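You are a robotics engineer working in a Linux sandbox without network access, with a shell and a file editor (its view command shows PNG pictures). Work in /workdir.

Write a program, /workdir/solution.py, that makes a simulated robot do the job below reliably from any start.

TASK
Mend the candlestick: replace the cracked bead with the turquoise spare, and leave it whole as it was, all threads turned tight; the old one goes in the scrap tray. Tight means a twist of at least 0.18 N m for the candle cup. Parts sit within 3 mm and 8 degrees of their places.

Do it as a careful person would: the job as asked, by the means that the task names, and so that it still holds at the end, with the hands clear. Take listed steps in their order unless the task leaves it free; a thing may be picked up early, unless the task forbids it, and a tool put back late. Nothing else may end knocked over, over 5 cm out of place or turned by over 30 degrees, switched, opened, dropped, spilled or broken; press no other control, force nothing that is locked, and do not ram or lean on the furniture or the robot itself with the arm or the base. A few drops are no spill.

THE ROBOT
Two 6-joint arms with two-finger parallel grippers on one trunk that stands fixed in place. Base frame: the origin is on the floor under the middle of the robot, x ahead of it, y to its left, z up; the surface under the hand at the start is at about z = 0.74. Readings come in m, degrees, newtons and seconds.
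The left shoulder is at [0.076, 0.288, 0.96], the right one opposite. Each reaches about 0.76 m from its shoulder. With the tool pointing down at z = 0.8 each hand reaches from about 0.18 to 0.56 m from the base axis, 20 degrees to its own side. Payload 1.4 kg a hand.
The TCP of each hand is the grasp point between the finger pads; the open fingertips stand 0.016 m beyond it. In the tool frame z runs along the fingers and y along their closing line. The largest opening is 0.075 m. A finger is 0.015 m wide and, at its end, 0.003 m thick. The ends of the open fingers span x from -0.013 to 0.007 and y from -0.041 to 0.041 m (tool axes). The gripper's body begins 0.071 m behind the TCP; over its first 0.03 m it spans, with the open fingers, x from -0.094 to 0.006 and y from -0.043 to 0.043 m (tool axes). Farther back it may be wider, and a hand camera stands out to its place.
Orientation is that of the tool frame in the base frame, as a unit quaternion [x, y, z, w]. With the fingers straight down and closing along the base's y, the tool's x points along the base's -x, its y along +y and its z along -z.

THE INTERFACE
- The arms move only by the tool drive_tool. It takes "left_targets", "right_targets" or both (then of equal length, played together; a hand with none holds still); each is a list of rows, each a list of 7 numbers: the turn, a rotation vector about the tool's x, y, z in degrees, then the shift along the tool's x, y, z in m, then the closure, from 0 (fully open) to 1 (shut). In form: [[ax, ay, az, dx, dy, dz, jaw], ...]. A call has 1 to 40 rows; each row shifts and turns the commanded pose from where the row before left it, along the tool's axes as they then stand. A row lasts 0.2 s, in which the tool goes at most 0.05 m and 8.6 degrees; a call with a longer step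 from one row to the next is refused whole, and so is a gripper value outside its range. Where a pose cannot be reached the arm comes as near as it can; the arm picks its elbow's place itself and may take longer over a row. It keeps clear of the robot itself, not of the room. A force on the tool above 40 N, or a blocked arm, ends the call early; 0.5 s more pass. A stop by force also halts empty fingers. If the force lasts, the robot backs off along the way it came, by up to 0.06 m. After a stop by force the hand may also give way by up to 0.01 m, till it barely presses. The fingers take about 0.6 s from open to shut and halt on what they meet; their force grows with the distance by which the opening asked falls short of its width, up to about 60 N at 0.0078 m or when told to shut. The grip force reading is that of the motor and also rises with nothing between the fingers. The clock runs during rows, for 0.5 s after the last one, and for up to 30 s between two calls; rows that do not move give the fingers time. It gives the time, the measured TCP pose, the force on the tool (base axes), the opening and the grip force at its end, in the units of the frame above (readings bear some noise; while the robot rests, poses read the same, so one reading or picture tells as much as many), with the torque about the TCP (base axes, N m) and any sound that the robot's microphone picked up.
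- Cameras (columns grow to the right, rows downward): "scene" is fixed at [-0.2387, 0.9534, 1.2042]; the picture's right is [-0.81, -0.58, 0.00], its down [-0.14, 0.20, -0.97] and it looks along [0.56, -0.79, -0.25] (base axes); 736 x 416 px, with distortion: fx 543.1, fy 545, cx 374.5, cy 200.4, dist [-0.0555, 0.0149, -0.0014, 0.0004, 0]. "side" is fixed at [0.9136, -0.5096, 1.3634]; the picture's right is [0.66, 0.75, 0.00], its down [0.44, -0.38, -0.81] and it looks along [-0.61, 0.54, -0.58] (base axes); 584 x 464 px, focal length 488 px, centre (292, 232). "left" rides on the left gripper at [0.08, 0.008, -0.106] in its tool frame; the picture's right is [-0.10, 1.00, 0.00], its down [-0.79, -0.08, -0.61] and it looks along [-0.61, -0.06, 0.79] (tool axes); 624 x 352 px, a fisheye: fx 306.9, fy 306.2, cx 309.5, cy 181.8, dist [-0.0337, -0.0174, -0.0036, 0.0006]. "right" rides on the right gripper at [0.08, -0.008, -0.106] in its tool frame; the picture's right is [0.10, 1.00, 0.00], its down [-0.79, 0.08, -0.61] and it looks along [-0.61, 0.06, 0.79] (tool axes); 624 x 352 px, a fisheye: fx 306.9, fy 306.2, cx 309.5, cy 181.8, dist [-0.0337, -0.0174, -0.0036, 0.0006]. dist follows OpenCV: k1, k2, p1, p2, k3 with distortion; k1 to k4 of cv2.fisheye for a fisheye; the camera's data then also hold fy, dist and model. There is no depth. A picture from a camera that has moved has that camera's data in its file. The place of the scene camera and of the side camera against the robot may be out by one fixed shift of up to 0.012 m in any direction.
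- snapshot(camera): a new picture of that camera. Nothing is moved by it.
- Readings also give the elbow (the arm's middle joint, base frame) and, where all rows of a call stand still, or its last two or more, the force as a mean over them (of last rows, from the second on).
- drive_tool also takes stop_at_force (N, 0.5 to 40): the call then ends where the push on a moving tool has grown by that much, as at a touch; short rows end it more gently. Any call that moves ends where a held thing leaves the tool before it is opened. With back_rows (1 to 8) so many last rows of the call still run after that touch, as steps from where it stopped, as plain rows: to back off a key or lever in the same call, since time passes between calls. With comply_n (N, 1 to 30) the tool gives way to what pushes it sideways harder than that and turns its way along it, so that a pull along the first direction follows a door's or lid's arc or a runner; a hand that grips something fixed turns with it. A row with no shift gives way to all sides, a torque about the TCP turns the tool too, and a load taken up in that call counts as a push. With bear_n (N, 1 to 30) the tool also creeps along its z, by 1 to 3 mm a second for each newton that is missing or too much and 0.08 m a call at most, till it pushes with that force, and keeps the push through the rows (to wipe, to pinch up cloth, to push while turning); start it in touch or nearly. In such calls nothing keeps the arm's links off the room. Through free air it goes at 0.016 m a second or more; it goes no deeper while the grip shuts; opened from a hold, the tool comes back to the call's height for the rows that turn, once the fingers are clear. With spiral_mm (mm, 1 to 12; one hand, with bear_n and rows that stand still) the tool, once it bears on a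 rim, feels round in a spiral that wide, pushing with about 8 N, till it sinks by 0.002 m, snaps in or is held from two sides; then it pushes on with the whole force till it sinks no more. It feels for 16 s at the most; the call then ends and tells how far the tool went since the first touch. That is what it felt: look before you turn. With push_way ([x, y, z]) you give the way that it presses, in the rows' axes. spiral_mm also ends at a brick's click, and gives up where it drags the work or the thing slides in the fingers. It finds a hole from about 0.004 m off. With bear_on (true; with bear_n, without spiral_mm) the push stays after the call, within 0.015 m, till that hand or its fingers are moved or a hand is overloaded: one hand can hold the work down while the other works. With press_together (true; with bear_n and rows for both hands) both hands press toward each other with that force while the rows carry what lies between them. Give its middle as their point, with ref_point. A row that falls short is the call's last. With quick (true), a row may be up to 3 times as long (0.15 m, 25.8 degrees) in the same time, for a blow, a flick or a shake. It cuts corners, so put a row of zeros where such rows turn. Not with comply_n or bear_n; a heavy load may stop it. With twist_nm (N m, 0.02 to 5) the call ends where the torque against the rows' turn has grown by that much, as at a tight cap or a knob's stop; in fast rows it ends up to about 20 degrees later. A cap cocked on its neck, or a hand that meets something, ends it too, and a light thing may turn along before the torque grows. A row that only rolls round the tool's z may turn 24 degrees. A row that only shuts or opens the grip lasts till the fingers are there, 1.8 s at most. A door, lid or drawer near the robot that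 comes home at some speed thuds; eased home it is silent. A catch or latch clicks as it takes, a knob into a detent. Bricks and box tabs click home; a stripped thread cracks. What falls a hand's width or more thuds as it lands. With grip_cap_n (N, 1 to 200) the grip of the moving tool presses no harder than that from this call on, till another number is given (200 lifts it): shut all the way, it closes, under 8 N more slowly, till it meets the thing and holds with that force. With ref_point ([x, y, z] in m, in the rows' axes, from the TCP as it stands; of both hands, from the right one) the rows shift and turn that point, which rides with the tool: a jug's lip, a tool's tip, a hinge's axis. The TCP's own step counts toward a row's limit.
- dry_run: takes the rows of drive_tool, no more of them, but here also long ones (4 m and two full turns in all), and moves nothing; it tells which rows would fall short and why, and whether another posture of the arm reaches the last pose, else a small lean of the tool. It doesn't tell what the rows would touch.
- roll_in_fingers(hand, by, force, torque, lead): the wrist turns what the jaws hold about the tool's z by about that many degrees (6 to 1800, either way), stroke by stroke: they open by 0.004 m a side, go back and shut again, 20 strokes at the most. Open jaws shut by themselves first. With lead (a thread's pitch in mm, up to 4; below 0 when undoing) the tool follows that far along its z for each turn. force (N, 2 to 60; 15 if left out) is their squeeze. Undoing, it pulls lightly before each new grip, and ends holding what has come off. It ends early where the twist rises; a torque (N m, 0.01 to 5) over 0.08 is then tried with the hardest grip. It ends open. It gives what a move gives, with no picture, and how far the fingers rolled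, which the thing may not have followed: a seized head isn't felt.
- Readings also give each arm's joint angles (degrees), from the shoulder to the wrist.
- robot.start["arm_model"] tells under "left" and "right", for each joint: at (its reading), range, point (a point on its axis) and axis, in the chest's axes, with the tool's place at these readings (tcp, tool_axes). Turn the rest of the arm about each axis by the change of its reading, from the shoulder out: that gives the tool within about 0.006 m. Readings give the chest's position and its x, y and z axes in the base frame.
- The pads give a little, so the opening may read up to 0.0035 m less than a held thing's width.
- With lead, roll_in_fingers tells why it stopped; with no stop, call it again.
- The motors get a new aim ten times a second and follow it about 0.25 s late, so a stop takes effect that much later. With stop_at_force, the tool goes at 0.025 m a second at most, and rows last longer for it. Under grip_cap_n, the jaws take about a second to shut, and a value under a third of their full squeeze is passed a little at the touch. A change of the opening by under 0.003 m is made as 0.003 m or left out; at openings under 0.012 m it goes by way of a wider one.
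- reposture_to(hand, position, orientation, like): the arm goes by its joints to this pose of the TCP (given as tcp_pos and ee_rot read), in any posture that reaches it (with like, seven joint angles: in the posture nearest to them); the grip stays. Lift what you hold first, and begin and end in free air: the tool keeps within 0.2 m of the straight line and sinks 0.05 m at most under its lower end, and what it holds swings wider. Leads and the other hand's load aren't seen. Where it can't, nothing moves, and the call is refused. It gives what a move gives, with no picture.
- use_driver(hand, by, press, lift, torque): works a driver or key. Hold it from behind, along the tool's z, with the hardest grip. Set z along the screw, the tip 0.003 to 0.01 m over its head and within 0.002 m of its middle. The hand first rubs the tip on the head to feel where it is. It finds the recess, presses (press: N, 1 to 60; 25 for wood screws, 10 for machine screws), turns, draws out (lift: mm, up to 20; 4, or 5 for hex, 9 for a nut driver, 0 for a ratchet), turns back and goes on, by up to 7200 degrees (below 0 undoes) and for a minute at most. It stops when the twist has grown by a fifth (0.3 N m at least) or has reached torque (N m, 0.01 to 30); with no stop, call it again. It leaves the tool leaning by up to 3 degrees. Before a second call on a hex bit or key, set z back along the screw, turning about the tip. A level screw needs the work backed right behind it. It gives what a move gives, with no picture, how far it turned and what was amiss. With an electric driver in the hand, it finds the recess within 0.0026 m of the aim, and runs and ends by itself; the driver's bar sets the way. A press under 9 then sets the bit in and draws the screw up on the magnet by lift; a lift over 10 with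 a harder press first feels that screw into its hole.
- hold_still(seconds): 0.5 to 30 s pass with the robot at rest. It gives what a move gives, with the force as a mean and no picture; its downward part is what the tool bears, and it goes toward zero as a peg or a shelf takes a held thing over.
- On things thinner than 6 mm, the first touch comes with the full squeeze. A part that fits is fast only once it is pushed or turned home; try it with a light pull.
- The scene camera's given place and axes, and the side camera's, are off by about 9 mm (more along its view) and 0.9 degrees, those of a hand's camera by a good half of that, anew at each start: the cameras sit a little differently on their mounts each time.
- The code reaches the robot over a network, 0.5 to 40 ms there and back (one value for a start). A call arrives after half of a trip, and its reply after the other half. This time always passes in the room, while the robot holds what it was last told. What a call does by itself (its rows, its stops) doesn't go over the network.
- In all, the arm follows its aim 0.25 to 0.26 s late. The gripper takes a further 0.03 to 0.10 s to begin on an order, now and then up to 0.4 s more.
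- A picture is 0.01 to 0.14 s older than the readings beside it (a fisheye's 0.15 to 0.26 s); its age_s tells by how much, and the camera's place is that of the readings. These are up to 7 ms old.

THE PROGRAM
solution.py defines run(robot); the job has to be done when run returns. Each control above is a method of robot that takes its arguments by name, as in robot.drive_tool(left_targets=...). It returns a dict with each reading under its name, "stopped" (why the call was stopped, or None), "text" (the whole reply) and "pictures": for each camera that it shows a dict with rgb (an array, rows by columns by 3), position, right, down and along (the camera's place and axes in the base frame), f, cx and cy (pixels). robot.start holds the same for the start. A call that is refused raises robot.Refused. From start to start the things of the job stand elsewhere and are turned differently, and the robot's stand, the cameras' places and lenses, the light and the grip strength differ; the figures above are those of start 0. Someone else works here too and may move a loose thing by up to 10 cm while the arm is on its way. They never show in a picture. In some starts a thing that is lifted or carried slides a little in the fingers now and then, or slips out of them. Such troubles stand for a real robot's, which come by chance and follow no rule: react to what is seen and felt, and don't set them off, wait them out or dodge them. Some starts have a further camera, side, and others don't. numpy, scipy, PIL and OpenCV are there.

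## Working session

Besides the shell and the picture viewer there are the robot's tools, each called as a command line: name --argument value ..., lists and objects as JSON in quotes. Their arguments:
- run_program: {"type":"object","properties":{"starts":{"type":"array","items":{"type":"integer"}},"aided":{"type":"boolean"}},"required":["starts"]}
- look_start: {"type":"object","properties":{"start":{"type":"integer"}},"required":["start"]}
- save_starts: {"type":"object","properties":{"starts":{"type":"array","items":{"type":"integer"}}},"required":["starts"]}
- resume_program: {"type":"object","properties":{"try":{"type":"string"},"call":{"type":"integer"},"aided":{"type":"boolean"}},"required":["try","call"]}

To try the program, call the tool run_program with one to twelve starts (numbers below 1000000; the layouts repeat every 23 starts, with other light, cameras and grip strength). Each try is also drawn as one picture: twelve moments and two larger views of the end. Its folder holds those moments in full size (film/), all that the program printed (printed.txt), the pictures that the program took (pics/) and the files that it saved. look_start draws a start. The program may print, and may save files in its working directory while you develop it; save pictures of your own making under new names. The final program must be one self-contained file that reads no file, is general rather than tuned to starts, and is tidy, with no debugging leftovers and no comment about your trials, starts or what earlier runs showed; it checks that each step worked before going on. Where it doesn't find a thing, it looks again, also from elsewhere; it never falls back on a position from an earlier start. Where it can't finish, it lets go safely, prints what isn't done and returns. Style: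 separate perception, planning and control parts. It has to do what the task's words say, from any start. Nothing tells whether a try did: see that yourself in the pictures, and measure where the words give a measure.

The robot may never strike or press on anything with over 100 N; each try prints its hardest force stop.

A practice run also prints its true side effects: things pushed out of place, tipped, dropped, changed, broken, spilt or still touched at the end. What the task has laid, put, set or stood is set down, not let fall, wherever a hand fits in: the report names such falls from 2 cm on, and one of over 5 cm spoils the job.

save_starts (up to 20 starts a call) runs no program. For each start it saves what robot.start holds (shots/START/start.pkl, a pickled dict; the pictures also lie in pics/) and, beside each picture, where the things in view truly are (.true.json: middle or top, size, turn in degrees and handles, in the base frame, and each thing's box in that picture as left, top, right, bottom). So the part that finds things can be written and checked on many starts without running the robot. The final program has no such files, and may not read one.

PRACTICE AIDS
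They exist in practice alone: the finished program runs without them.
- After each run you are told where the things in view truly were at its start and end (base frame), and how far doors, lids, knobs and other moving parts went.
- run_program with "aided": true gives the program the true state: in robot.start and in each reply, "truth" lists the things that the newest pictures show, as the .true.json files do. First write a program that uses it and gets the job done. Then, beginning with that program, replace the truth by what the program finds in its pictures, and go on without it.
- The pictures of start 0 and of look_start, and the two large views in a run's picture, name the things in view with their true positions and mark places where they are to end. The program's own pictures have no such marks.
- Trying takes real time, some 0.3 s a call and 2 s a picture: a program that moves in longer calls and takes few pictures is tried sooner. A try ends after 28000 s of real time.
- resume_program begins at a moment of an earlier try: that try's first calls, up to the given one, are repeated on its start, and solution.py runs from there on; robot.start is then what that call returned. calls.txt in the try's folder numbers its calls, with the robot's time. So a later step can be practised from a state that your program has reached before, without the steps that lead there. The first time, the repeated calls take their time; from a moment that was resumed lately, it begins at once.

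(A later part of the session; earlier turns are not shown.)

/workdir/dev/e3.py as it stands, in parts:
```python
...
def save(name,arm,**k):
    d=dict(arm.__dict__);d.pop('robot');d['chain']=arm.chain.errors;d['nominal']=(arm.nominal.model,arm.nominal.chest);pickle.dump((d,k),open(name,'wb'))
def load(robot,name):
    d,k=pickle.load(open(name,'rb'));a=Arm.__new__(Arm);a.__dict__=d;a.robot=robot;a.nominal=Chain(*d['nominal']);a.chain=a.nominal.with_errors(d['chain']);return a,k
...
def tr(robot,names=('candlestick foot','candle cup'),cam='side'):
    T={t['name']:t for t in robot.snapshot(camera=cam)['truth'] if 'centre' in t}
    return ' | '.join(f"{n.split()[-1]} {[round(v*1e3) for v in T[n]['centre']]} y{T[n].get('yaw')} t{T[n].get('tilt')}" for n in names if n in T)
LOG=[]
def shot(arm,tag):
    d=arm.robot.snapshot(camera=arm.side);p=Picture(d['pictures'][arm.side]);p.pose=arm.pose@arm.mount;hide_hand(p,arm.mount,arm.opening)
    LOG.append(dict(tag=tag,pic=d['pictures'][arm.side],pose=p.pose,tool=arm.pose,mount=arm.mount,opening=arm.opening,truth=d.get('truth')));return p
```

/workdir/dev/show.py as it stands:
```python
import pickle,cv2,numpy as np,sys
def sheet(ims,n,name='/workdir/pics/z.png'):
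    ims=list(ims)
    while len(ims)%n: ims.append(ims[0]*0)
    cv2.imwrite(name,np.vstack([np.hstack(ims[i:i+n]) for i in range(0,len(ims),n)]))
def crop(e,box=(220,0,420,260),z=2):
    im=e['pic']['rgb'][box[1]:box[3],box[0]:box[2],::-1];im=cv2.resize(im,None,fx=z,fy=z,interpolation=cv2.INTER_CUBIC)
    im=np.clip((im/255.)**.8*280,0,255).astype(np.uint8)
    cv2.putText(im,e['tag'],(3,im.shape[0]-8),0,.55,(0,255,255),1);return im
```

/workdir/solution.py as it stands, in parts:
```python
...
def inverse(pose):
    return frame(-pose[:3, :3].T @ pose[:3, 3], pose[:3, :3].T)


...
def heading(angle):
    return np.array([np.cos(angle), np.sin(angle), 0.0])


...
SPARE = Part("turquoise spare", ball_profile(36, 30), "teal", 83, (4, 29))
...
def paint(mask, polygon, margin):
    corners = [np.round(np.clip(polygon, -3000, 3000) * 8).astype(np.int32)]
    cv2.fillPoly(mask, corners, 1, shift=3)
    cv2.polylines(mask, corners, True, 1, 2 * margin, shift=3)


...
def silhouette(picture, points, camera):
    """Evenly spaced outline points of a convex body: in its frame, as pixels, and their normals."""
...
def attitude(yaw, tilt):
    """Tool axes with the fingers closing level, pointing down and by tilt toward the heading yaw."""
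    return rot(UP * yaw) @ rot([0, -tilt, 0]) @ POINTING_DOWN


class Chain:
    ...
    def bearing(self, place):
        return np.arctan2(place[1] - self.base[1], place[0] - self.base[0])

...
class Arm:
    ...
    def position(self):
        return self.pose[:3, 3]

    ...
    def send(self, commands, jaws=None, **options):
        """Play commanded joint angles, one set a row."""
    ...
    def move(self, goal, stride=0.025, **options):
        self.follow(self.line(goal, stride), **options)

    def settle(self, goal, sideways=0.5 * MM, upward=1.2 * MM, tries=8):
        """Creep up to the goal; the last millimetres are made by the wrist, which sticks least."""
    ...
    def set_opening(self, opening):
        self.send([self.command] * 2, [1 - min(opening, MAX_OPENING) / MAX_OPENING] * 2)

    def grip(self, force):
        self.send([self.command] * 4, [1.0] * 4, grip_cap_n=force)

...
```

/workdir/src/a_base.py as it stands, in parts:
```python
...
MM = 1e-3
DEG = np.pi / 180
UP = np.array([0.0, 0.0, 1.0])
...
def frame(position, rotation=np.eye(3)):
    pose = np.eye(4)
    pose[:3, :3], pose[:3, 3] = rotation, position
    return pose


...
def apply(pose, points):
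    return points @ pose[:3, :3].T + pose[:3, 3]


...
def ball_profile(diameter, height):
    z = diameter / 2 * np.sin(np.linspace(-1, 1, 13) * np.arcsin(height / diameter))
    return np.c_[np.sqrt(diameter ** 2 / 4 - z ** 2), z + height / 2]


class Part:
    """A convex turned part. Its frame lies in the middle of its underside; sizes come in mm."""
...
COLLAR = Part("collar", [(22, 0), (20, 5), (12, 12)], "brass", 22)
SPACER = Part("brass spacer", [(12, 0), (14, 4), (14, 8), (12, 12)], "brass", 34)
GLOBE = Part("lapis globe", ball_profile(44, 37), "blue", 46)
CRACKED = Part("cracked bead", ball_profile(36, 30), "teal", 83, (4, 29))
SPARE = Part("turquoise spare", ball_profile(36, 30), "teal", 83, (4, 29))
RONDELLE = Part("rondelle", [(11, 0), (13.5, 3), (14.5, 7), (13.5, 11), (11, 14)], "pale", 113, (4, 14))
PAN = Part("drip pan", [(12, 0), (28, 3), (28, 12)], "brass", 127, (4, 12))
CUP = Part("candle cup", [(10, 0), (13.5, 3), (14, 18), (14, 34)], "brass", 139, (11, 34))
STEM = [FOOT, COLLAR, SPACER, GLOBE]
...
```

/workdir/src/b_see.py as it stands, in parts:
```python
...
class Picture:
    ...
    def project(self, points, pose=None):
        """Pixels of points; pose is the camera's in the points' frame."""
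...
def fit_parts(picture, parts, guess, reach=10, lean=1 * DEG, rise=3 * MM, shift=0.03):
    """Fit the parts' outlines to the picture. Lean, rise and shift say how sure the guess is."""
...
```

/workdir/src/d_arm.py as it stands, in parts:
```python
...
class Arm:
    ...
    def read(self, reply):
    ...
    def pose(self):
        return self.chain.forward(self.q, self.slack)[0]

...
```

View /workdir/pics/z.png

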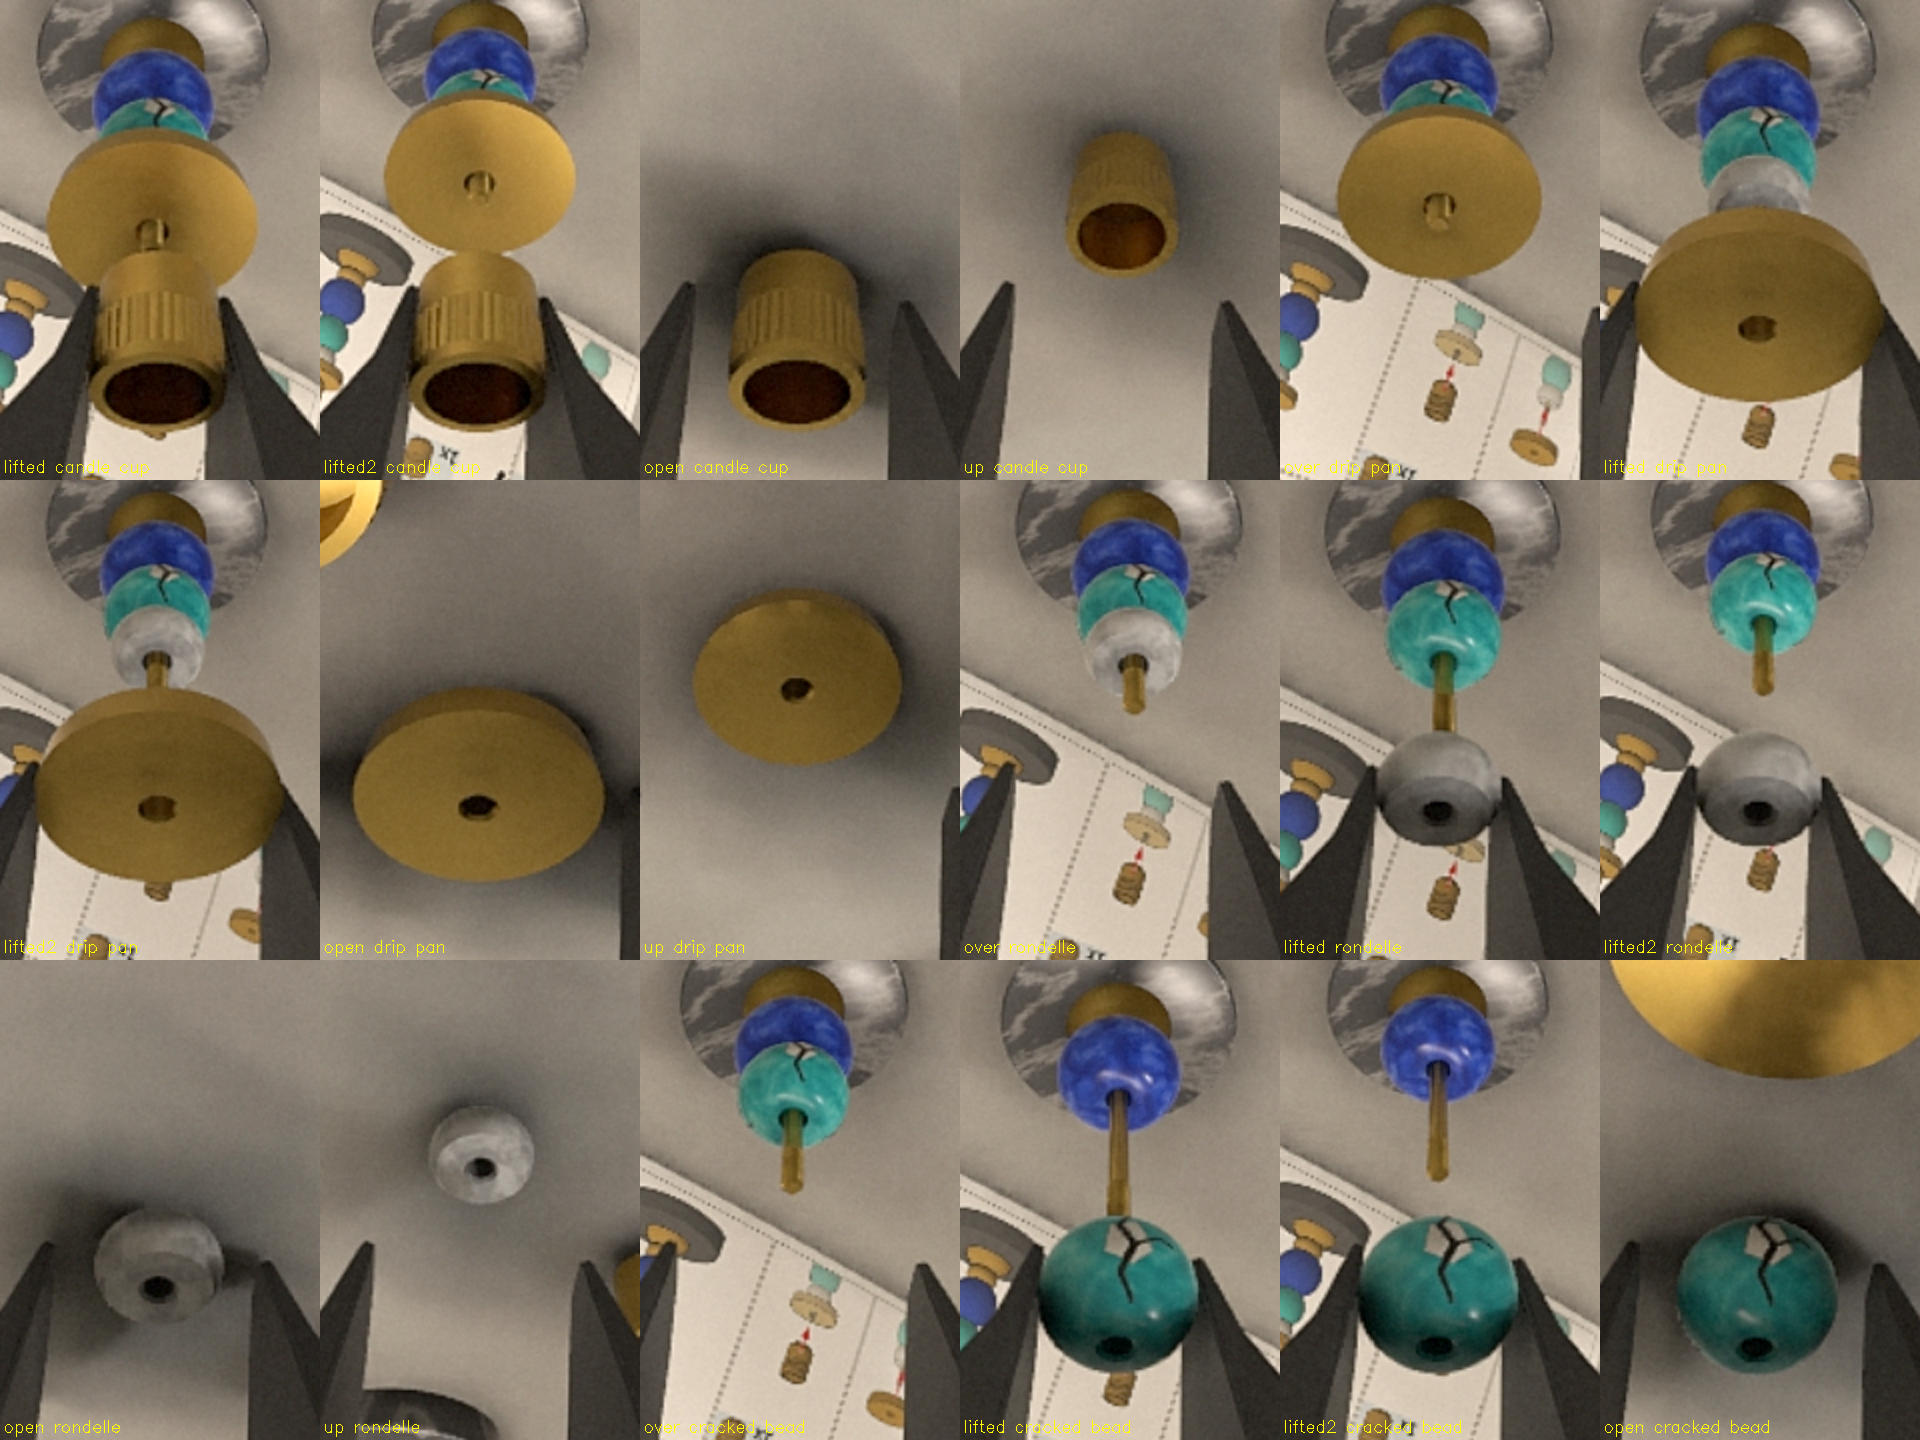

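```bash
cd /workdir; cat >> dev/show.py <<'EOF'
def src():
    import glob
    g={}
    exec(''.join(open(f).read() for f in sorted(glob.glob('/workdir/src/*.py'))),g);return g
def pic(S,e):
    p=S['Picture'](e['pic']);p.pose=e['pose'];S['hide_hand'](p,e['mount'],e['opening']);return p
def over(S,e,p,items,half=60,z=5,centre=None):
    pcs=sum([S['visible_contours'](p,parts,S['inverse'](pose)@p.pose) for parts,pose in items],[])
    c=np.vstack([q[1] for q in pcs]);c=((c.min(0)+c.max(0))/2).astype(int) if centre is None else np.array(centre)
    x0,y0=max(0,c[0]-half),max(0,c[1]-half);x0=min(x0,p.width-2*half);y0=min(y0,p.height-2*half)
    im=crop(e,(x0,y0,x0+2*half,y0+2*half),z)
    for q in pcs:
        for u in q[1]: cv2.circle(im,tuple(np.round((u-[x0,y0]+.5)*z-.5).astype(int).tolist()),1,(0,0,255),-1)
    return im
EOF
cat > dev/t1.py <<'EOF'
from dev.show import *
S=src();globals().update({k:v for k,v in S.items() if k[0]!='_'});np.set_printoptions(precision=2,suppress=True,linewidth=200)
L=pickle.load(open('runs/009_start10/log.pkl','rb'));k=pickle.load(open('runs/009_start10/a.pkl','rb'))[1]
ims=[]
for part,spot,h in zip([CUP,PAN,RONDELLE,CRACKED],k['spots'],[.023,.019,.018,.019]):
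    for e in L:
        t,n=e['tag'].split(' ',1)
        if n!=part.name or t not in('lifted2','down','open','up','high'): continue
        p=pic(S,e);g=frame(spot) if t in('open','up','high') else frame(e['tool'][:3,3]-UP*h)
        f=fit_parts(p,[part],g,10,3*DEG,5*MM)
        print(e['tag'],round(f.score,2),(f.pose[:3,3]-g[:3,3])*1e3,np.degrees(f.pose[:2,2]))
        if t!='down': ims.append(over(S,e,p,[([part],f.pose)],66 if part is PAN else 55 ,4)[:440,:440] if part is not PAN else cv2.resize(over(S,e,p,[([part],f.pose)],66,4),(440,440)))
sheet(ims,4)
EOF
python3 -m dev.t1
```

```text
lifted2 candle cup 0.87 [-0.12  0.14  1.77] [-1.44 -0.84]
down candle cup 0.98 [0.25 0.73 1.3 ] [-0.67 -1.31]
open candle cup 0.85 [-2.36 -0.91  0.34] [-1.22 -1.58]
up candle cup 0.95 [-2.73 -1.02  0.37] [-1.37 -1.14]
high candle cup 0.76 [-1.64 -1.48 -0.2 ] [-0.31  0.08]
lifted2 drip pan 0.84 [-0.05  0.29  0.94] [-0.63 -0.46]
down drip pan 0.82 [0.02 0.47 1.76] [-0.84 -2.  ]
open drip pan 0.8 [-1.35 -0.5   0.6 ] [ 0.43 -0.45]
up drip pan 0.75 [-1.77 -0.85  0.69] [0.21 0.2 ]
high drip pan 0.98 [-1.15 -1.02 -0.49] [-0.12 -0.06]
lifted2 rondelle 0.78 [-4.46 -2.26  3.85] [-1.27 -0.06]
down rondelle 0.71 [-4.34 -2.55  3.88] [-0.66 -0.72]
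open rondelle 0.63 [-4.41 -1.74  2.3 ] [-0.86 -0.55]
up rondelle 0.74 [-3.96 -1.07  1.84] [-0.89 -0.68]
high rondelle 0.66 [-2.16 -0.28 -0.71] [-0.01  0.19]
lifted2 cracked bead 0.6 [-0.04  0.27 -0.81] [0.58 0.07]
down cracked bead 0.72 [ 0.69  0.57 -1.71] [0.49 1.08]
open cracked bead 0.71 [-0.13  1.52  0.33] [0.77 0.96]
up cracked bead 0.77 [ 0.02  2.22 -0.06] [1.17 0.3 ]
high cracked bead 0.82 [ 1.04  1.75 -0.88] [-0.16 -0.32]
```

View /workdir/pics/z.png

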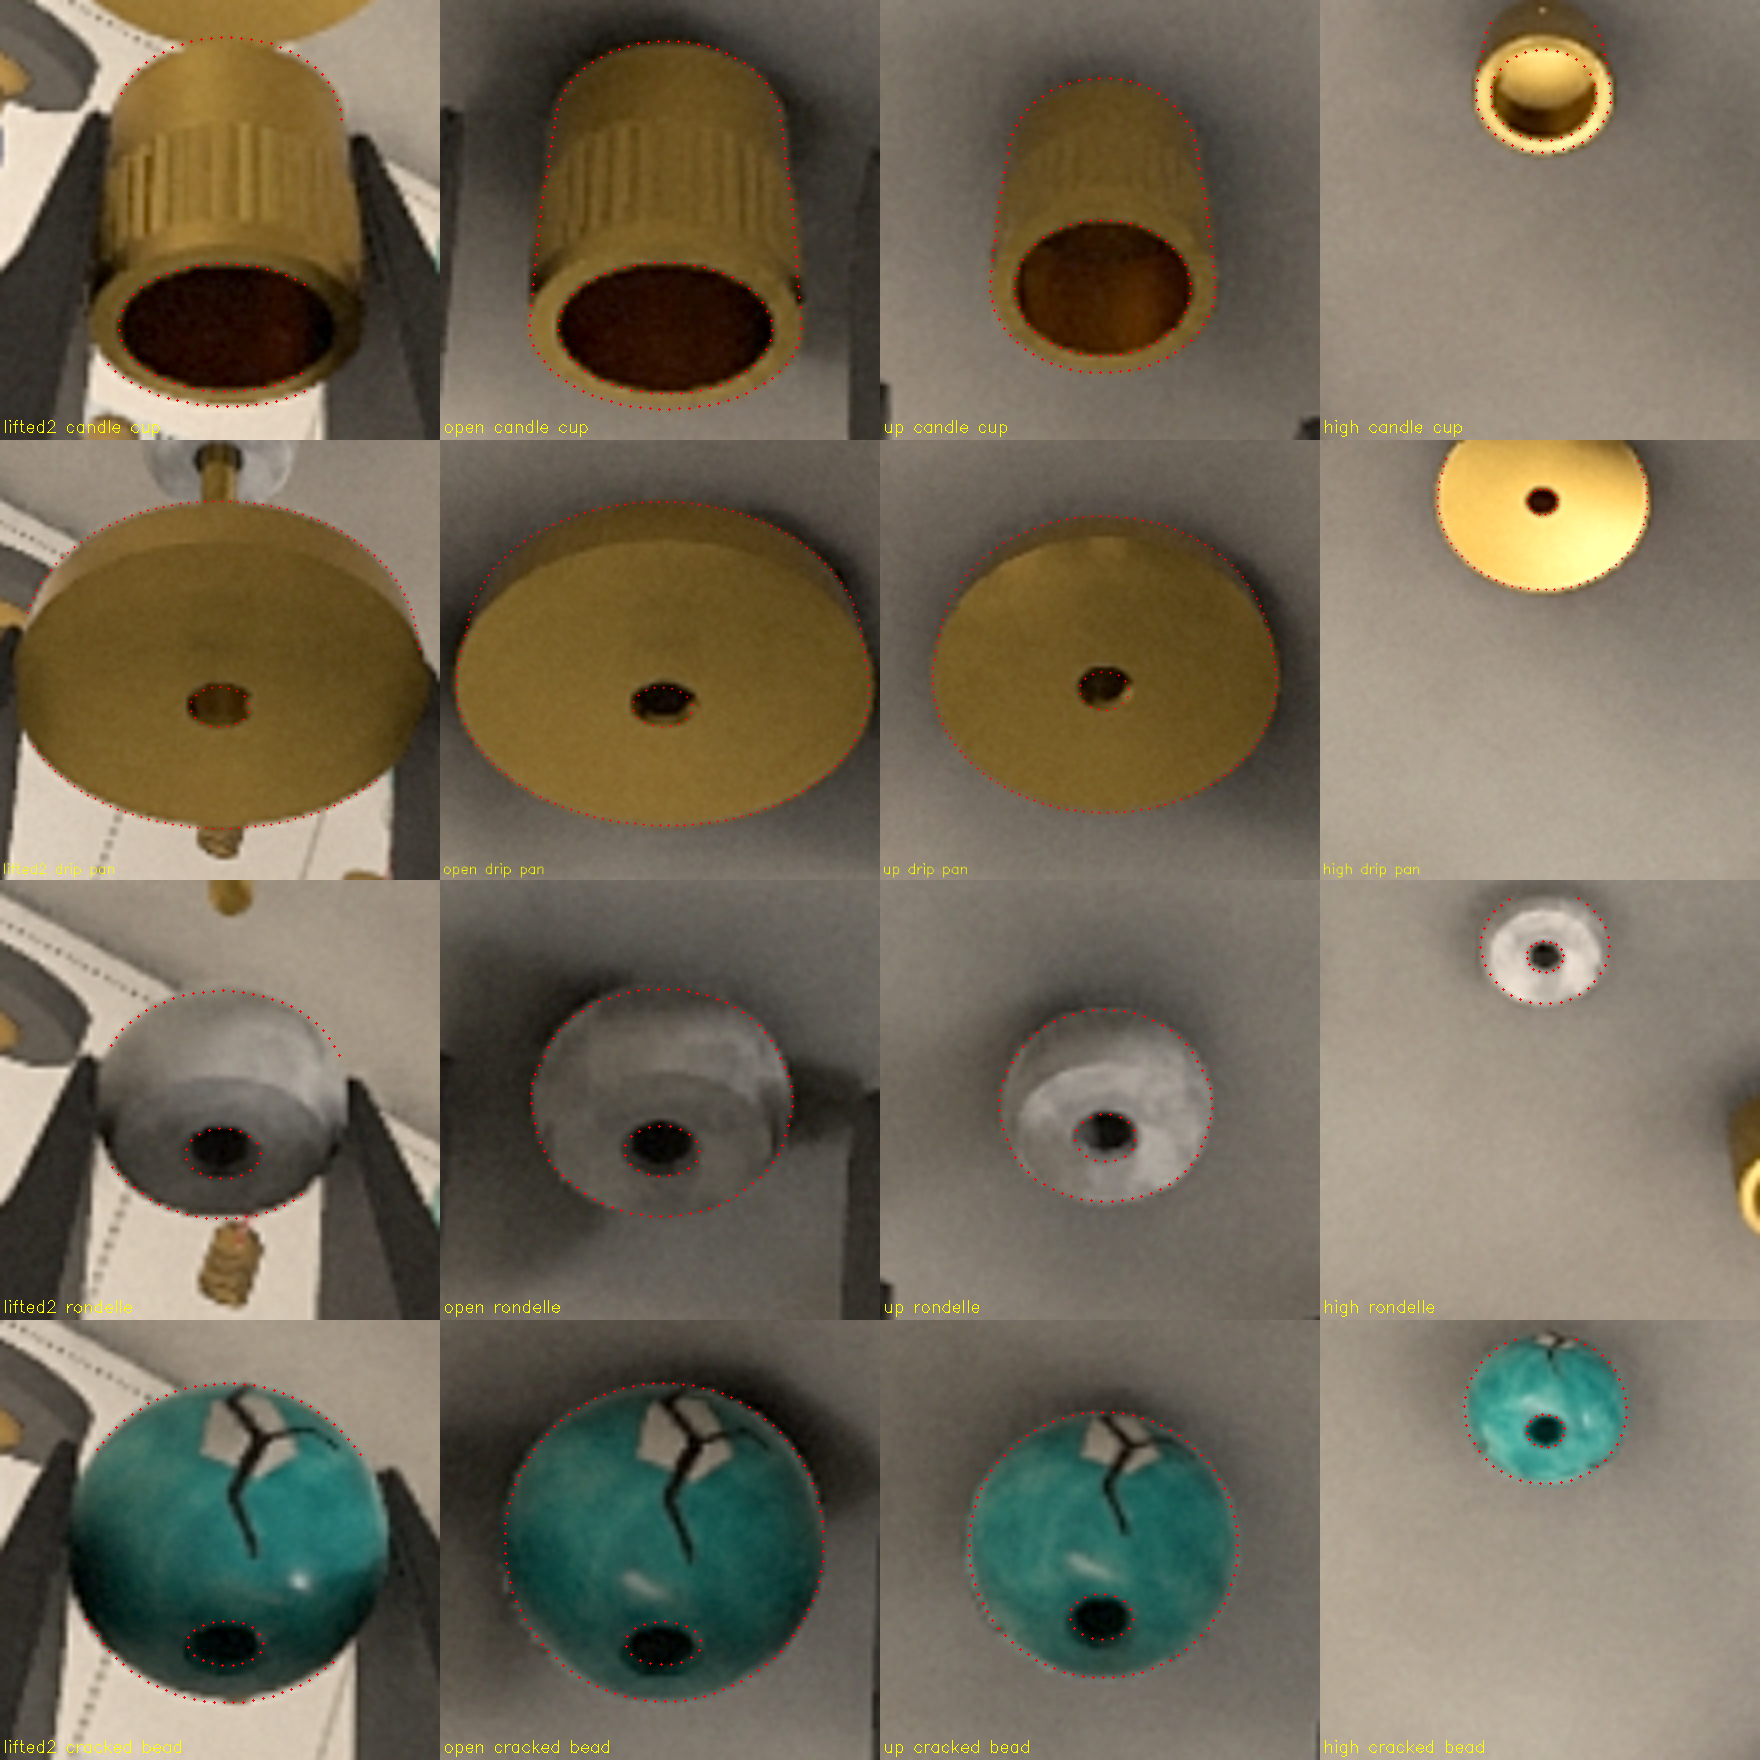

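```bash
cd /workdir; python3 - <<'EOF'
s=open('src/a_base.py').read()
s=s.replace('Part("brass spacer", [(12, 0), (14, 4), (14, 8), (12, 12)], "brass", 34)','Part("brass spacer", ball_profile(28, 12), "brass", 34)')
s=s.replace('83, (4, 29))','83, (3.5, 30))')
s=s.replace('[(11, 0), (13.5, 3), (14.5, 7), (13.5, 11), (11, 14)], "pale", 113, (4, 14))','ball_profile(29, 14), "pale", 113, (3.5, 14))')
s=s.replace('127, (4, 12))','127, (3.7, 12))')
open('src/a_base.py','w').write(s)
EOF
python3 -m dev.t1; cat > dev/t2.py <<'EOF'
from dev.show import *
S=src();globals().update({k:v for k,v in S.items() if k[0]!='_'});np.set_printoptions(precision=2,suppress=True,linewidth=200)
L=pickle.load(open('runs/009_start10/log.pkl','rb'));k=pickle.load(open('runs/009_start10/a.pkl','rb'))[1]
FULL=STEM+[CRACKED,RONDELLE,PAN,CUP];ims=[]
for e in L:
    t,n=e['tag'].split(' ',1)
    if t not in('lifted2','over'): continue
    i=[q.name for q in FULL].index(n)+(t=='over');st=FULL[:i];top=(st[-1].seat+st[-1].height)*1e3
    ROD=Part('rod',[(3,0),(3,147-top),(2,148-top)],'brass',top)
    p=pic(S,e);f=fit_parts(p,st+[ROD],frame(k['foot']),6,1*DEG,3*MM)
    print(e['tag'],round(f.score,2),(apply(f.pose,UP*.148)-UP*.148-k['foot'])*1e3,np.degrees(f.pose[:2,2]))
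    ims.append(over(S,e,p,[(st+[ROD],f.pose)],55,5,centre=p.project(apply(f.pose,UP*.12)).astype(int)))
sheet(ims[:6],3)
EOF
python3 -m dev.t2
```

```text
lifted2 candle cup 0.87 [-0.12  0.14  1.77] [-1.44 -0.84]
down candle cup 0.98 [0.25 0.73 1.3 ] [-0.67 -1.31]
open candle cup 0.85 [-2.36 -0.91  0.34] [-1.22 -1.58]
up candle cup 0.95 [-2.73 -1.02  0.37] [-1.37 -1.14]
high candle cup 0.76 [-1.64 -1.48 -0.2 ] [-0.31  0.08]
lifted2 drip pan 0.82 [0.08 0.39 0.78] [-0.77 -0.51]
down drip pan 0.81 [-0.14  0.34  1.96] [-0.76 -1.81]
open drip pan 0.8 [-1.45 -0.58  0.73] [ 0.44 -0.25]
up drip pan 0.76 [-1.73 -0.82  0.65] [0.26 0.13]
high drip pan 0.92 [-1.12 -0.98 -0.57] [-0.07  0.  ]
lifted2 rondelle 0.7 [ 1.24  1.09 -2.58] [0.32 0.24]
down rondelle 0.59 [ 0.18  0.56 -1.76] [0.11 0.41]
open rondelle 0.53 [-1.81  0.16 -1.43] [ 0.3  -0.14]
up rondelle 0.65 [-2.21  0.24 -2.33] [-0.06  0.17]
high rondelle 0.61 [-2.43 -0.79 -0.62] [0.09 0.22]
lifted2 cracked bead 0.55 [ 0.43  0.57 -1.19] [-0.27 -0.3 ]
down cracked bead 0.65 [ 1.01  1.11 -1.91] [-0.09 -0.56]
open cracked bead 0.74 [0.17 2.21 0.25] [-0.4  -1.69]
up cracked bead 0.72 [0.28 2.16 0.1 ] [-0.41 -0.34]
high cracked bead 0.75 [ 1.07  1.74 -0.96] [-0.25 -0.07]
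lifted2 candle cup 0.72 [1.07 1.83 0.81] [ 0.   -0.02]
over drip pan 0.78 [0.53 0.78 0.2 ] [0.12 0.07]
lifted2 drip pan 0.76 [ 0.49  1.14 -0.54] [-0.08 -0.13]
over rondelle 0.77 [-0.21  1.53 -0.11] [-0.02 -0.16]
lifted2 rondelle 0.79 [-0.58  2.54 -1.04] [-0.03 -0.02]
over cracked bead 0.82 [ 0.11  0.12 -0.85] [-0.07 -0.02]
lifted2 cracked bead 0.78 [ 0.98  1.28 -0.89] [0.16 0.19]
```

View /workdir/pics/z.png

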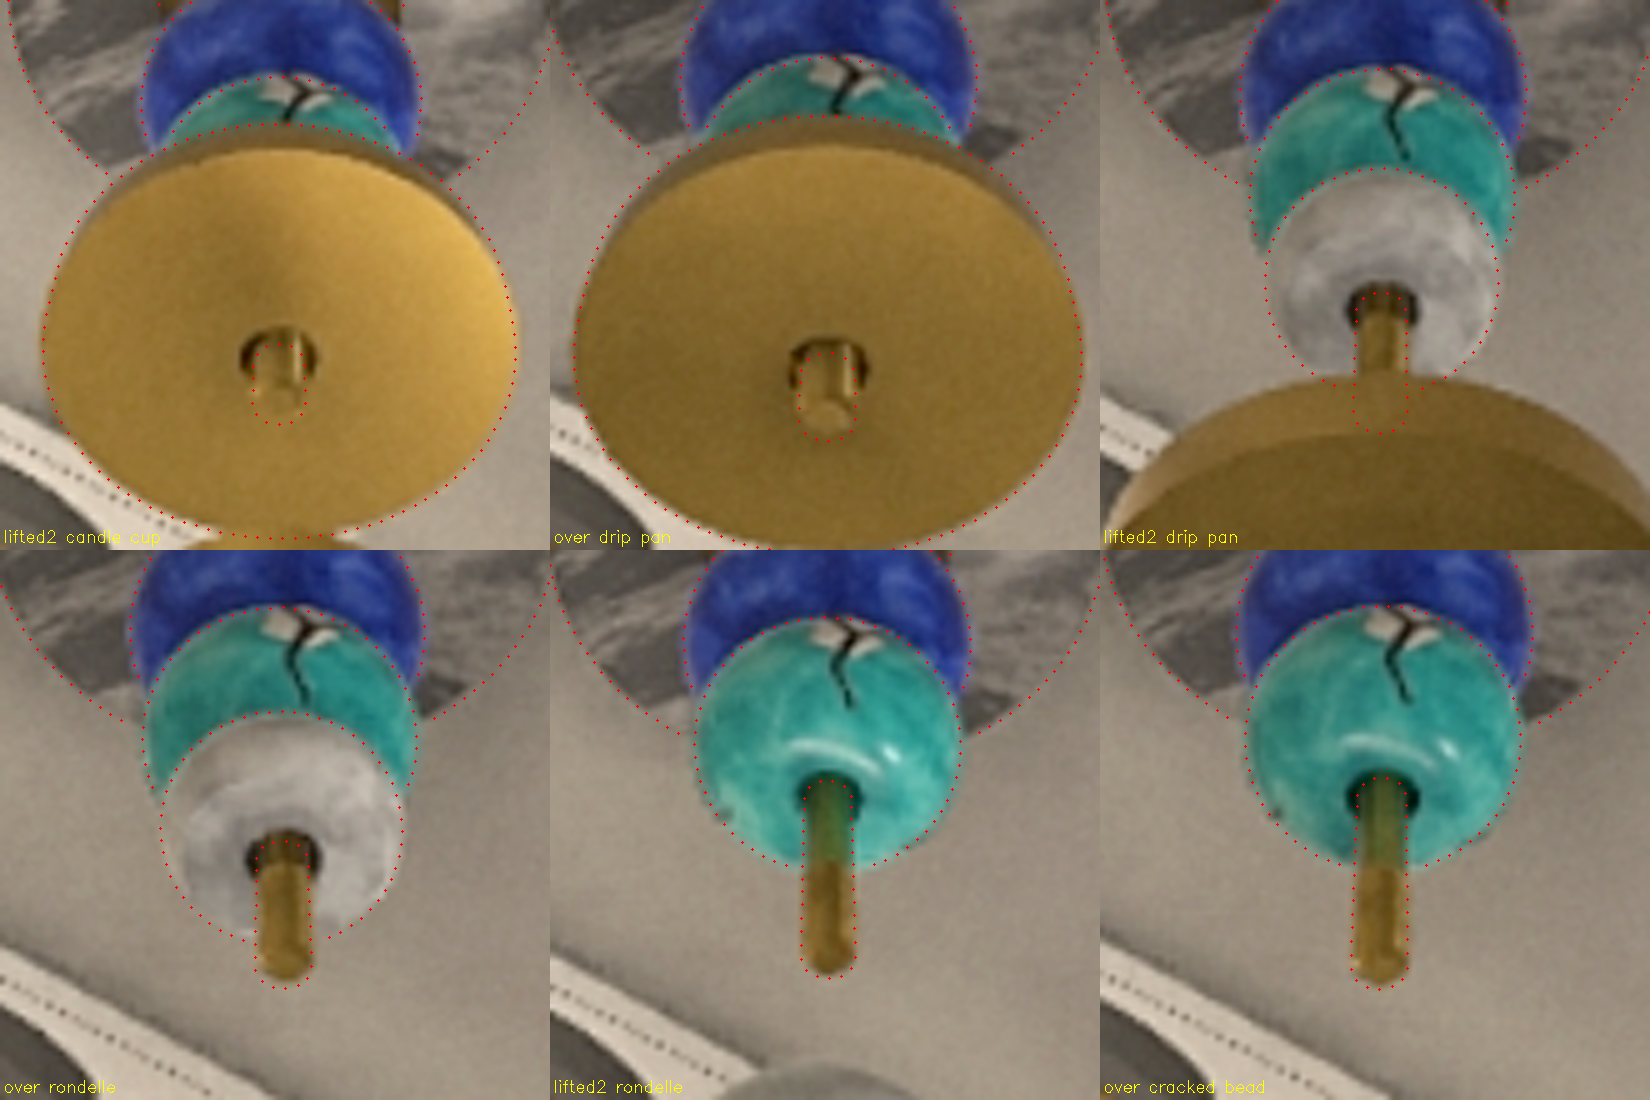

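```bash
cd /workdir; cat >> dev/e3.py <<'EOF'
def rod(st):
    top=(st[-1].seat+st[-1].height)*1e3
    return st+[Part('rod',[(3,0),(3,147-top),(2,148-top)],'brass',top)]
def both(arm,st,foot,part,held,tag=''):
    p=shot(arm,tag);h=fit_parts(p,[part],arm.pose@held,6,2*DEG,3*MM,3*MM)
    paint(p.hidden,silhouette(p,part.surface,inverse(h.pose)@p.pose)[1],3)
    f=fit_parts(p,rod(st),frame(foot),6,.5*DEG,2*MM)
    return f,h,inverse(f.pose)@h.pose
def pick(arm,part,spot,h,tilt=14):
    A=lambda p:frame(p,attitude(arm.chain.bearing(p),tilt*DEG))
    arm.set_opening(min(.075,part.radius*2+.02));arm.move(A(np.r_[arm.position[:2],spot[2]+.19]));arm.move(A(spot+UP*.19));arm.move(A(spot+UP*(h+.04)))
    f=fit_parts(shot(arm,'pre'),[part],frame(spot),16,1*DEG,1.5*MM);s=f.pose[:3,3];print('found',(s-spot)*1e3,f.score)
    arm.move(A(s+UP*h));arm.settle(A(s+UP*h));arm.grip(20);arm.move(A(s+UP*.19))
    f=fit_parts(shot(arm,'held'),[part],frame(arm.position-UP*h),10,3*DEG,3*MM,3*MM);print('held',(f.pose[:3,3]-arm.position)*1e3,np.degrees(f.pose[:2,2]),f.score)
    return inverse(arm.pose)@f.pose
def align(arm,st,foot,part,held,off,gap,tilt=14):
    G=frame(foot+UP*(.148+gap)+off,np.eye(3));T=frame([0,0,0],attitude(arm.chain.bearing(foot),tilt*DEG))
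    T[:3,3]=G[:3,3]-T[:3,:3]@held[:3,3];arm.move(T);arm.settle(T,upward=1.5*MM,tries=4)
    for i in range(6):
        f,h,r=both(arm,st,foot,part,held);e=np.r_[0,0,.148+gap]+off-r[:3,3]
        if np.linalg.norm(e[:2])<.35*MM and abs(e[2])<1.6*MM: break
        T=arm.pose;T[:3,3]+=e;arm.settle(T,.25*MM,1.5*MM,1)
    print('aligned',i,(r[:3,3]-UP*.148)*1e3,np.degrees(r[:2,2]),end=' ')
EOF
cat > dev/e4.py <<'EOF'
def run(robot):
    arm,k=load(robot,'/workdir/runs/009_start10/a.pkl');foot=k['foot'];spots=k['spots'];b=arm.chain.bearing(foot)
    held=pick(arm,SPARE,np.array([.368,-.256,foot[2]+.004]),.019)
    arm.move(frame(foot+UP*.19,attitude(b,14*DEG)))
    for r_,a in((0,0),(1,0),(1,90),(1.5,180),(1.5,270),(2,0),(2,90),(2.5,180),(3,270),(4,0)):
        off=heading(b+a*DEG)*r_*MM;print(r_,a,end=' ')
        align(arm,STEM,foot,SPARE,held,off,.003)
        T=arm.pose;T0=T.copy();T[:3,3]-=UP*.011;arm.move(T,stride=.002,learn=False)
        f,h,r=both(arm,STEM,foot,SPARE,held);print('->',(r[:3,3]-UP*.148)*1e3,np.degrees(r[:2,2]),'Fz',arm.force[2],tr(robot,['candlestick foot'],'right'))
        held=inverse(arm.pose)@h.pose
        T0[:3,3]+=UP*.005;arm.move(T0,stride=.004,learn=False)
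    save('a.pkl',arm,foot=foot,spots=spots,held=held)
EOF
cat src/*.py dev/e3.py dev/e4.py > solution.py
```

```text
(no output)
```

resume_program --try "009_start10" --call 390 --aided true

```text
start 10: the program ran to its end; ended at 754 s after 196 calls; force stops 0; side effects: stem bead is still touched; picture: runs/010_start10/film.png
truly, at the start (base frame, m): candlestick foot middle [0.474, -0.112, 0.814], turned 50.0 degrees; brass spacer middle [0.474, -0.112, 0.78], turned 50.0 degrees; lapis globe middle [0.474, -0.112, 0.804], turned 50.0 degrees; turquoise spare middle [0.382, -0.258, 0.759], turned 95.0 degrees; howlite rondelle middle [0.474, -0.112, 0.86], turned 50.0 degrees; drip pan middle [0.474, -0.112, 0.873], turned 50.0 degrees; candle cup middle [0.474, -0.112, 0.896], turned 50.0 degrees; cracked bead middle [0.474, -0.112, 0.838], turned 50.0 degrees; scrap tray top [0.391, 0.233, 0.744], turned -81.0 degrees; scrap tray middle [0.391, 0.233, 0.755], turned -81.0 degrees; malachite spare middle [0.388, -0.321, 0.756], turned 95.0 degrees; spares dish middle [0.388, -0.317, 0.746], turned -85.0 degrees; amethyst spare middle [0.394, -0.381, 0.756], turned 95.0 degrees; polishing cloth middle [0.53, 0.5, 0.758], its own corners [[0.582, 0.576, 0.741], [0.531, 0.583, 0.748], [0.507, 0.406, 0.741], [0.613, 0.486, 0.753]], 29% lying open
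truly, at the end (base frame, m): candlestick foot middle [0.473, -0.114, 0.814], turned 53.0 degrees; brass spacer middle [0.473, -0.114, 0.78], turned 54.0 degrees; lapis globe middle [0.473, -0.114, 0.804], turned 54.0 degrees; turquoise spare middle [0.477, -0.112, 0.914], turned 111.0 degrees; howlite rondelle middle [0.3, -0.183, 0.747], turned 57.0 degrees; drip pan middle [0.341, -0.025, 0.746], turned 75.0 degrees; candle cup middle [0.311, -0.105, 0.757], turned 27.0 degrees; cracked bead middle [0.394, 0.038, 0.755], turned 76.0 degrees; scrap tray top [0.391, 0.233, 0.744], turned -81.0 degrees; candlestick leaflet middle [0.693, -0.095, 0.873], turned -96.0 degrees; malachite spare middle [0.388, -0.321, 0.756], turned 95.0 degrees; spares dish middle [0.388, -0.317, 0.746], turned -85.0 degrees; scrap tray middle [0.391, 0.233, 0.755], turned -81.0 degrees; amethyst spare middle [0.394, -0.381, 0.756], turned 95.0 degrees; polishing cloth middle [0.53, 0.5, 0.758], its own corners [[0.582, 0.576, 0.741], [0.531, 0.583, 0.748], [0.507, 0.406, 0.741], [0.613, 0.486, 0.753]], 29% lying open
found [ 0.67  0.79 -0.52] 0.8262460945288137
held [  0.96   0.53 -19.04] [-0.14  0.  ] 0.48977345137391237
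0 0 aligned 4 [ 0.31 -0.13  1.9 ] [-0.13 -0.55] -> [ 0.38 -0.07 -9.76] [-0.36 -0.62] Fz -0.9 foot [473, -114, 814] y53.0 t0
1 0 aligned 5 [-0.92 -0.54  3.73] [-0.52 -0.95] -> [ 7.53  3.11 -1.5 ] [-1.57 -1.33] Fz 0.6 foot [473, -114, 814] y53.0 t0
1 90 aligned 5 [-1.    1.08  2.59] [ 0.27 -1.03] -> [ 2.54  1.29 -8.83] [-0.17 -0.93] Fz 0.0 foot [473, -114, 814] y53.0 t0
1.5 180 aligned 5 [-1.76 -0.57  3.6 ] [-0.11 -0.62] -> [ 2.4   1.21 -8.06] [-0.69 -0.8 ] Fz -0.5 foot [473, -114, 814] y53.0 t0
1.5 270 aligned 2 [ 0.95 -1.46  3.63] [-1.11 -0.64] -> [ 2.55  0.84 -7.8 ] [-1.12 -1.06] Fz 1.9 foot [473, -114, 814] y53.0 t0
2 0 aligned 5 [2.17 0.79 4.42] [-1.28 -0.84] -> [ 1.95  0.92 -8.16] [-1.14 -0.79] Fz 0.4 foot [473, -114, 814] y53.0 t0
2 90 aligned 5 [-0.22  2.23  1.69] [-0.41 -1.18] -> [ 2.18  1.34 -9.26] [-0.92 -0.94] Fz -2.1 foot [473, -114, 814] y53.0 t0
2.5 180 aligned 4 [-2.34 -0.81  3.63] [-0.48 -0.77] -> [ 1.76  0.9  -6.34] [-1.19 -1.04] Fz 1.3 foot [473, -114, 814] y53.0 t0
3 270 aligned 4 [ 0.98 -2.78  4.15] [-0.35 -0.54] -> [ 1.3  -2.65  0.51] [-0.64 -0.64] Fz 0.4 foot [473, -114, 814] y53.0 t0
4 0 aligned 3 [3.56 1.43 3.71] [-0.26 -0.9 ] -> [ 1.72  0.99 -9.39] [ 0.24 -0.86] Fz -1.1 foot [473, -114, 814] y53.0 t0
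```

```bash
cd /workdir; cat > dev/e4.py <<'EOF'
def run(robot):
    arm,k=load(robot,'/workdir/runs/009_start10/a.pkl');foot=k['foot'];spots=k['spots'];b=arm.chain.bearing(foot)
    held=pick(arm,SPARE,np.array([.368,-.256,foot[2]+.004]),.019)
    arm.move(frame(foot+UP*.19,attitude(b,14*DEG)))
    for r_,a in((0,0),(1,0),(1,90),(1.5,180),(1.5,270),(2,0),(2,90),(2.5,180),(3,270),(4,0)):
        off=heading(b+a*DEG)*r_*MM;print(r_,a,end=' ')
        align(arm,STEM,foot,SPARE,held,off,.003)
        T=arm.pose;T0=T.copy();T[:3,3]-=UP*.011;arm.move(T,stride=.002,learn=False)
        f,h,r=both(arm,STEM,foot,SPARE,held,f'in {r_} {a}');print('->',(r[:3,3]-UP*.148)*1e3,(f.pose[:3,3]-foot)*1e3,(h.pose[:3,3]-arm.position)*1e3,tr(robot,['turquoise spare'],'right'))
        T0[:3,3]+=UP*.005;arm.move(T0,stride=.004,learn=False)
    pickle.dump(LOG,open('log.pkl','wb'))
    save('a.pkl',arm,foot=foot,spots=spots,held=held)
EOF
cat src/*.py dev/e3.py dev/e4.py > solution.py
```

```text
(no output)
```

resume_program --try "009_start10" --call 390 --aided true

```text
start 10: the program ran to its end; ended at 740 s after 185 calls; force stops 0; side effects: stem bead is still touched; picture: runs/011_start10/film.png
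truly, at the start (base frame, m): candlestick foot middle [0.474, -0.112, 0.814], turned 50.0 degrees; brass spacer middle [0.474, -0.112, 0.78], turned 50.0 degrees; lapis globe middle [0.474, -0.112, 0.804], turned 50.0 degrees; turquoise spare middle [0.382, -0.258, 0.759], turned 95.0 degrees; howlite rondelle middle [0.474, -0.112, 0.86], turned 50.0 degrees; drip pan middle [0.474, -0.112, 0.873], turned 50.0 degrees; candle cup middle [0.474, -0.112, 0.896], turned 50.0 degrees; cracked bead middle [0.474, -0.112, 0.838], turned 50.0 degrees; scrap tray top [0.391, 0.233, 0.744], turned -81.0 degrees; scrap tray middle [0.391, 0.233, 0.755], turned -81.0 degrees; malachite spare middle [0.388, -0.321, 0.756], turned 95.0 degrees; spares dish middle [0.388, -0.317, 0.746], turned -85.0 degrees; amethyst spare middle [0.394, -0.381, 0.756], turned 95.0 degrees; polishing cloth middle [0.53, 0.5, 0.758], its own corners [[0.582, 0.576, 0.741], [0.531, 0.583, 0.748], [0.507, 0.406, 0.741], [0.613, 0.486, 0.753]], 29% lying open
truly, at the end (base frame, m): candlestick foot middle [0.473, -0.114, 0.814], turned 53.0 degrees; brass spacer middle [0.473, -0.114, 0.78], turned 54.0 degrees; lapis globe middle [0.473, -0.114, 0.804], turned 54.0 degrees; turquoise spare middle [0.478, -0.111, 0.912], turned 107.0 degrees; howlite rondelle middle [0.3, -0.183, 0.747], turned 57.0 degrees; drip pan middle [0.341, -0.025, 0.746], turned 75.0 degrees; candle cup middle [0.311, -0.105, 0.757], turned 27.0 degrees; cracked bead middle [0.394, 0.038, 0.755], turned 76.0 degrees; scrap tray top [0.391, 0.233, 0.744], turned -81.0 degrees; candlestick leaflet middle [0.693, -0.095, 0.873], turned -96.0 degrees; malachite spare middle [0.388, -0.321, 0.756], turned 95.0 degrees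; spares dish middle [0.388, -0.317, 0.746], turned -85.0 degrees; scrap tray middle [0.391, 0.233, 0.755], turned -81.0 degrees; amethyst spare middle [0.394, -0.381, 0.756], turned 95.0 degrees; polishing cloth middle [0.53, 0.5, 0.758], its own corners [[0.582, 0.576, 0.741], [0.531, 0.583, 0.748], [0.507, 0.406, 0.741], [0.613, 0.486, 0.753]], 29% lying open
found [-0.24  0.73 -0.39] 0.7879109567872306
held [  2.17   0.64 -17.76] [-0.11 -0.07] 0.45110028733809787
0 0 aligned 5 [0.33 0.46 3.72] [-0.   -0.57] -> [ 0.52  0.18 -7.38] [-0.69  1.51 -0.44] [  2.4    1.62 -18.69] spare [474, -114, 895] y112.0 t2
1 0 aligned 5 [ 0.24 -0.04  3.56] [-0.14 -0.18] -> [ 0.39  0.21 -6.38] [ 0.19  2.   -0.49] [  2.31   1.43 -18.51] spare [474, -113, 896] y112.0 t2
1 90 aligned 5 [-0.62  1.13  3.17] [-0.25 -0.68] -> [ -0.86   0.63 -10.35] [-0.69  1.74 -0.62] [  2.55   1.71 -18.69] spare [472, -113, 892] y112.0 t1
1.5 180 aligned 1 [-1.46 -0.92  2.77] [-0.44 -0.15] -> [-1.02 -0.56 -9.44] [-0.13  1.26 -0.36] [  2.55   1.47 -18.53] spare [472, -114, 893] y112.0 t1
1.5 270 aligned 4 [ 0.96 -1.47  2.1 ] [-0.61 -0.33] -> [-0.35 -0.55 -8.73] [-0.21  0.36 -0.49] [  2.48   1.62 -18.7 ] spare [473, -114, 894] y112.0 t1
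2 0 aligned 5 [1.9  0.44 3.26] [ 0.03 -0.4 ] -> [ 4.33  3.   -0.43] [-0.18  1.18 -0.97] [  2.51   1.71 -18.55] spare [478, -111, 902] y112.0 t2
2 90 aligned 4 [-0.65  1.99  4.56] [ 0.06 -0.74] -> [ 0.82  1.27 -4.74] [-2.03  1.7  -1.98] [  1.69   1.18 -17.66] spare [474, -113, 896] y112.0 t5
2.5 180 aligned 5 [-1.84 -0.37  4.28] [-0.19 -0.48] -> [-0.9  -0.02 -8.6 ] [-0.77  1.49 -0.08] [  1.99   1.31 -18.15] spare [473, -114, 893] y107.0 t5
3 270 aligned 3 [ 1.44 -2.88  3.92] [-0.39 -0.46] -> [ 3.12 -2.35  0.21] [-0.1   1.63 -0.71] [  2.27   1.4  -17.93] spare [477, -116, 903] y108.0 t4
4 0 aligned 5 [3.31 1.65 2.11] [ 0.22 -1.39] -> [10.84  3.96 -3.44] [-1.2   1.53 -0.93] [  2.8    1.32 -16.88] spare [483, -110, 898] y107.0 t33
```

```bash
cd /workdir
cat > dev/e4.py <<'EOF'
def run(robot):
    arm,k=load(robot,'/workdir/runs/009_start10/a.pkl');foot=k['foot'];b=arm.chain.bearing(foot);rng=np.random.default_rng(1)
    arm.move(frame(foot+UP*.20,attitude(b,14*DEG)));D=[];q0=arm.q.copy()
    for i in range(130):
        q=arm.q.copy();js=[3,4] if i<90 else [1]
        for j in js: q[j]+=rng.uniform(.03,.45 if j>1 else 1)*DEG*np.sign(rng.normal()-(q[j]-q0[j])/DEG)
        d=np.sign(q-arm.q);c=q+d*arm.band-arm.sag;qb=arm.q;n=(1,3,6)[i%3]
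        mid=arm.q+d*arm.band*.7-arm.sag
        arm.send([mid]+[mid+(c-mid)*(s+1)/n for s in range(n)]+[c]*2+[q-arm.sag]*1)
        D.append((i,qb,q,c,arm.q))
    pickle.dump(D,open('d.pkl','wb'))
EOF
cat src/*.py dev/e3.py dev/e4.py > solution.py
```

```text
(no output)
```

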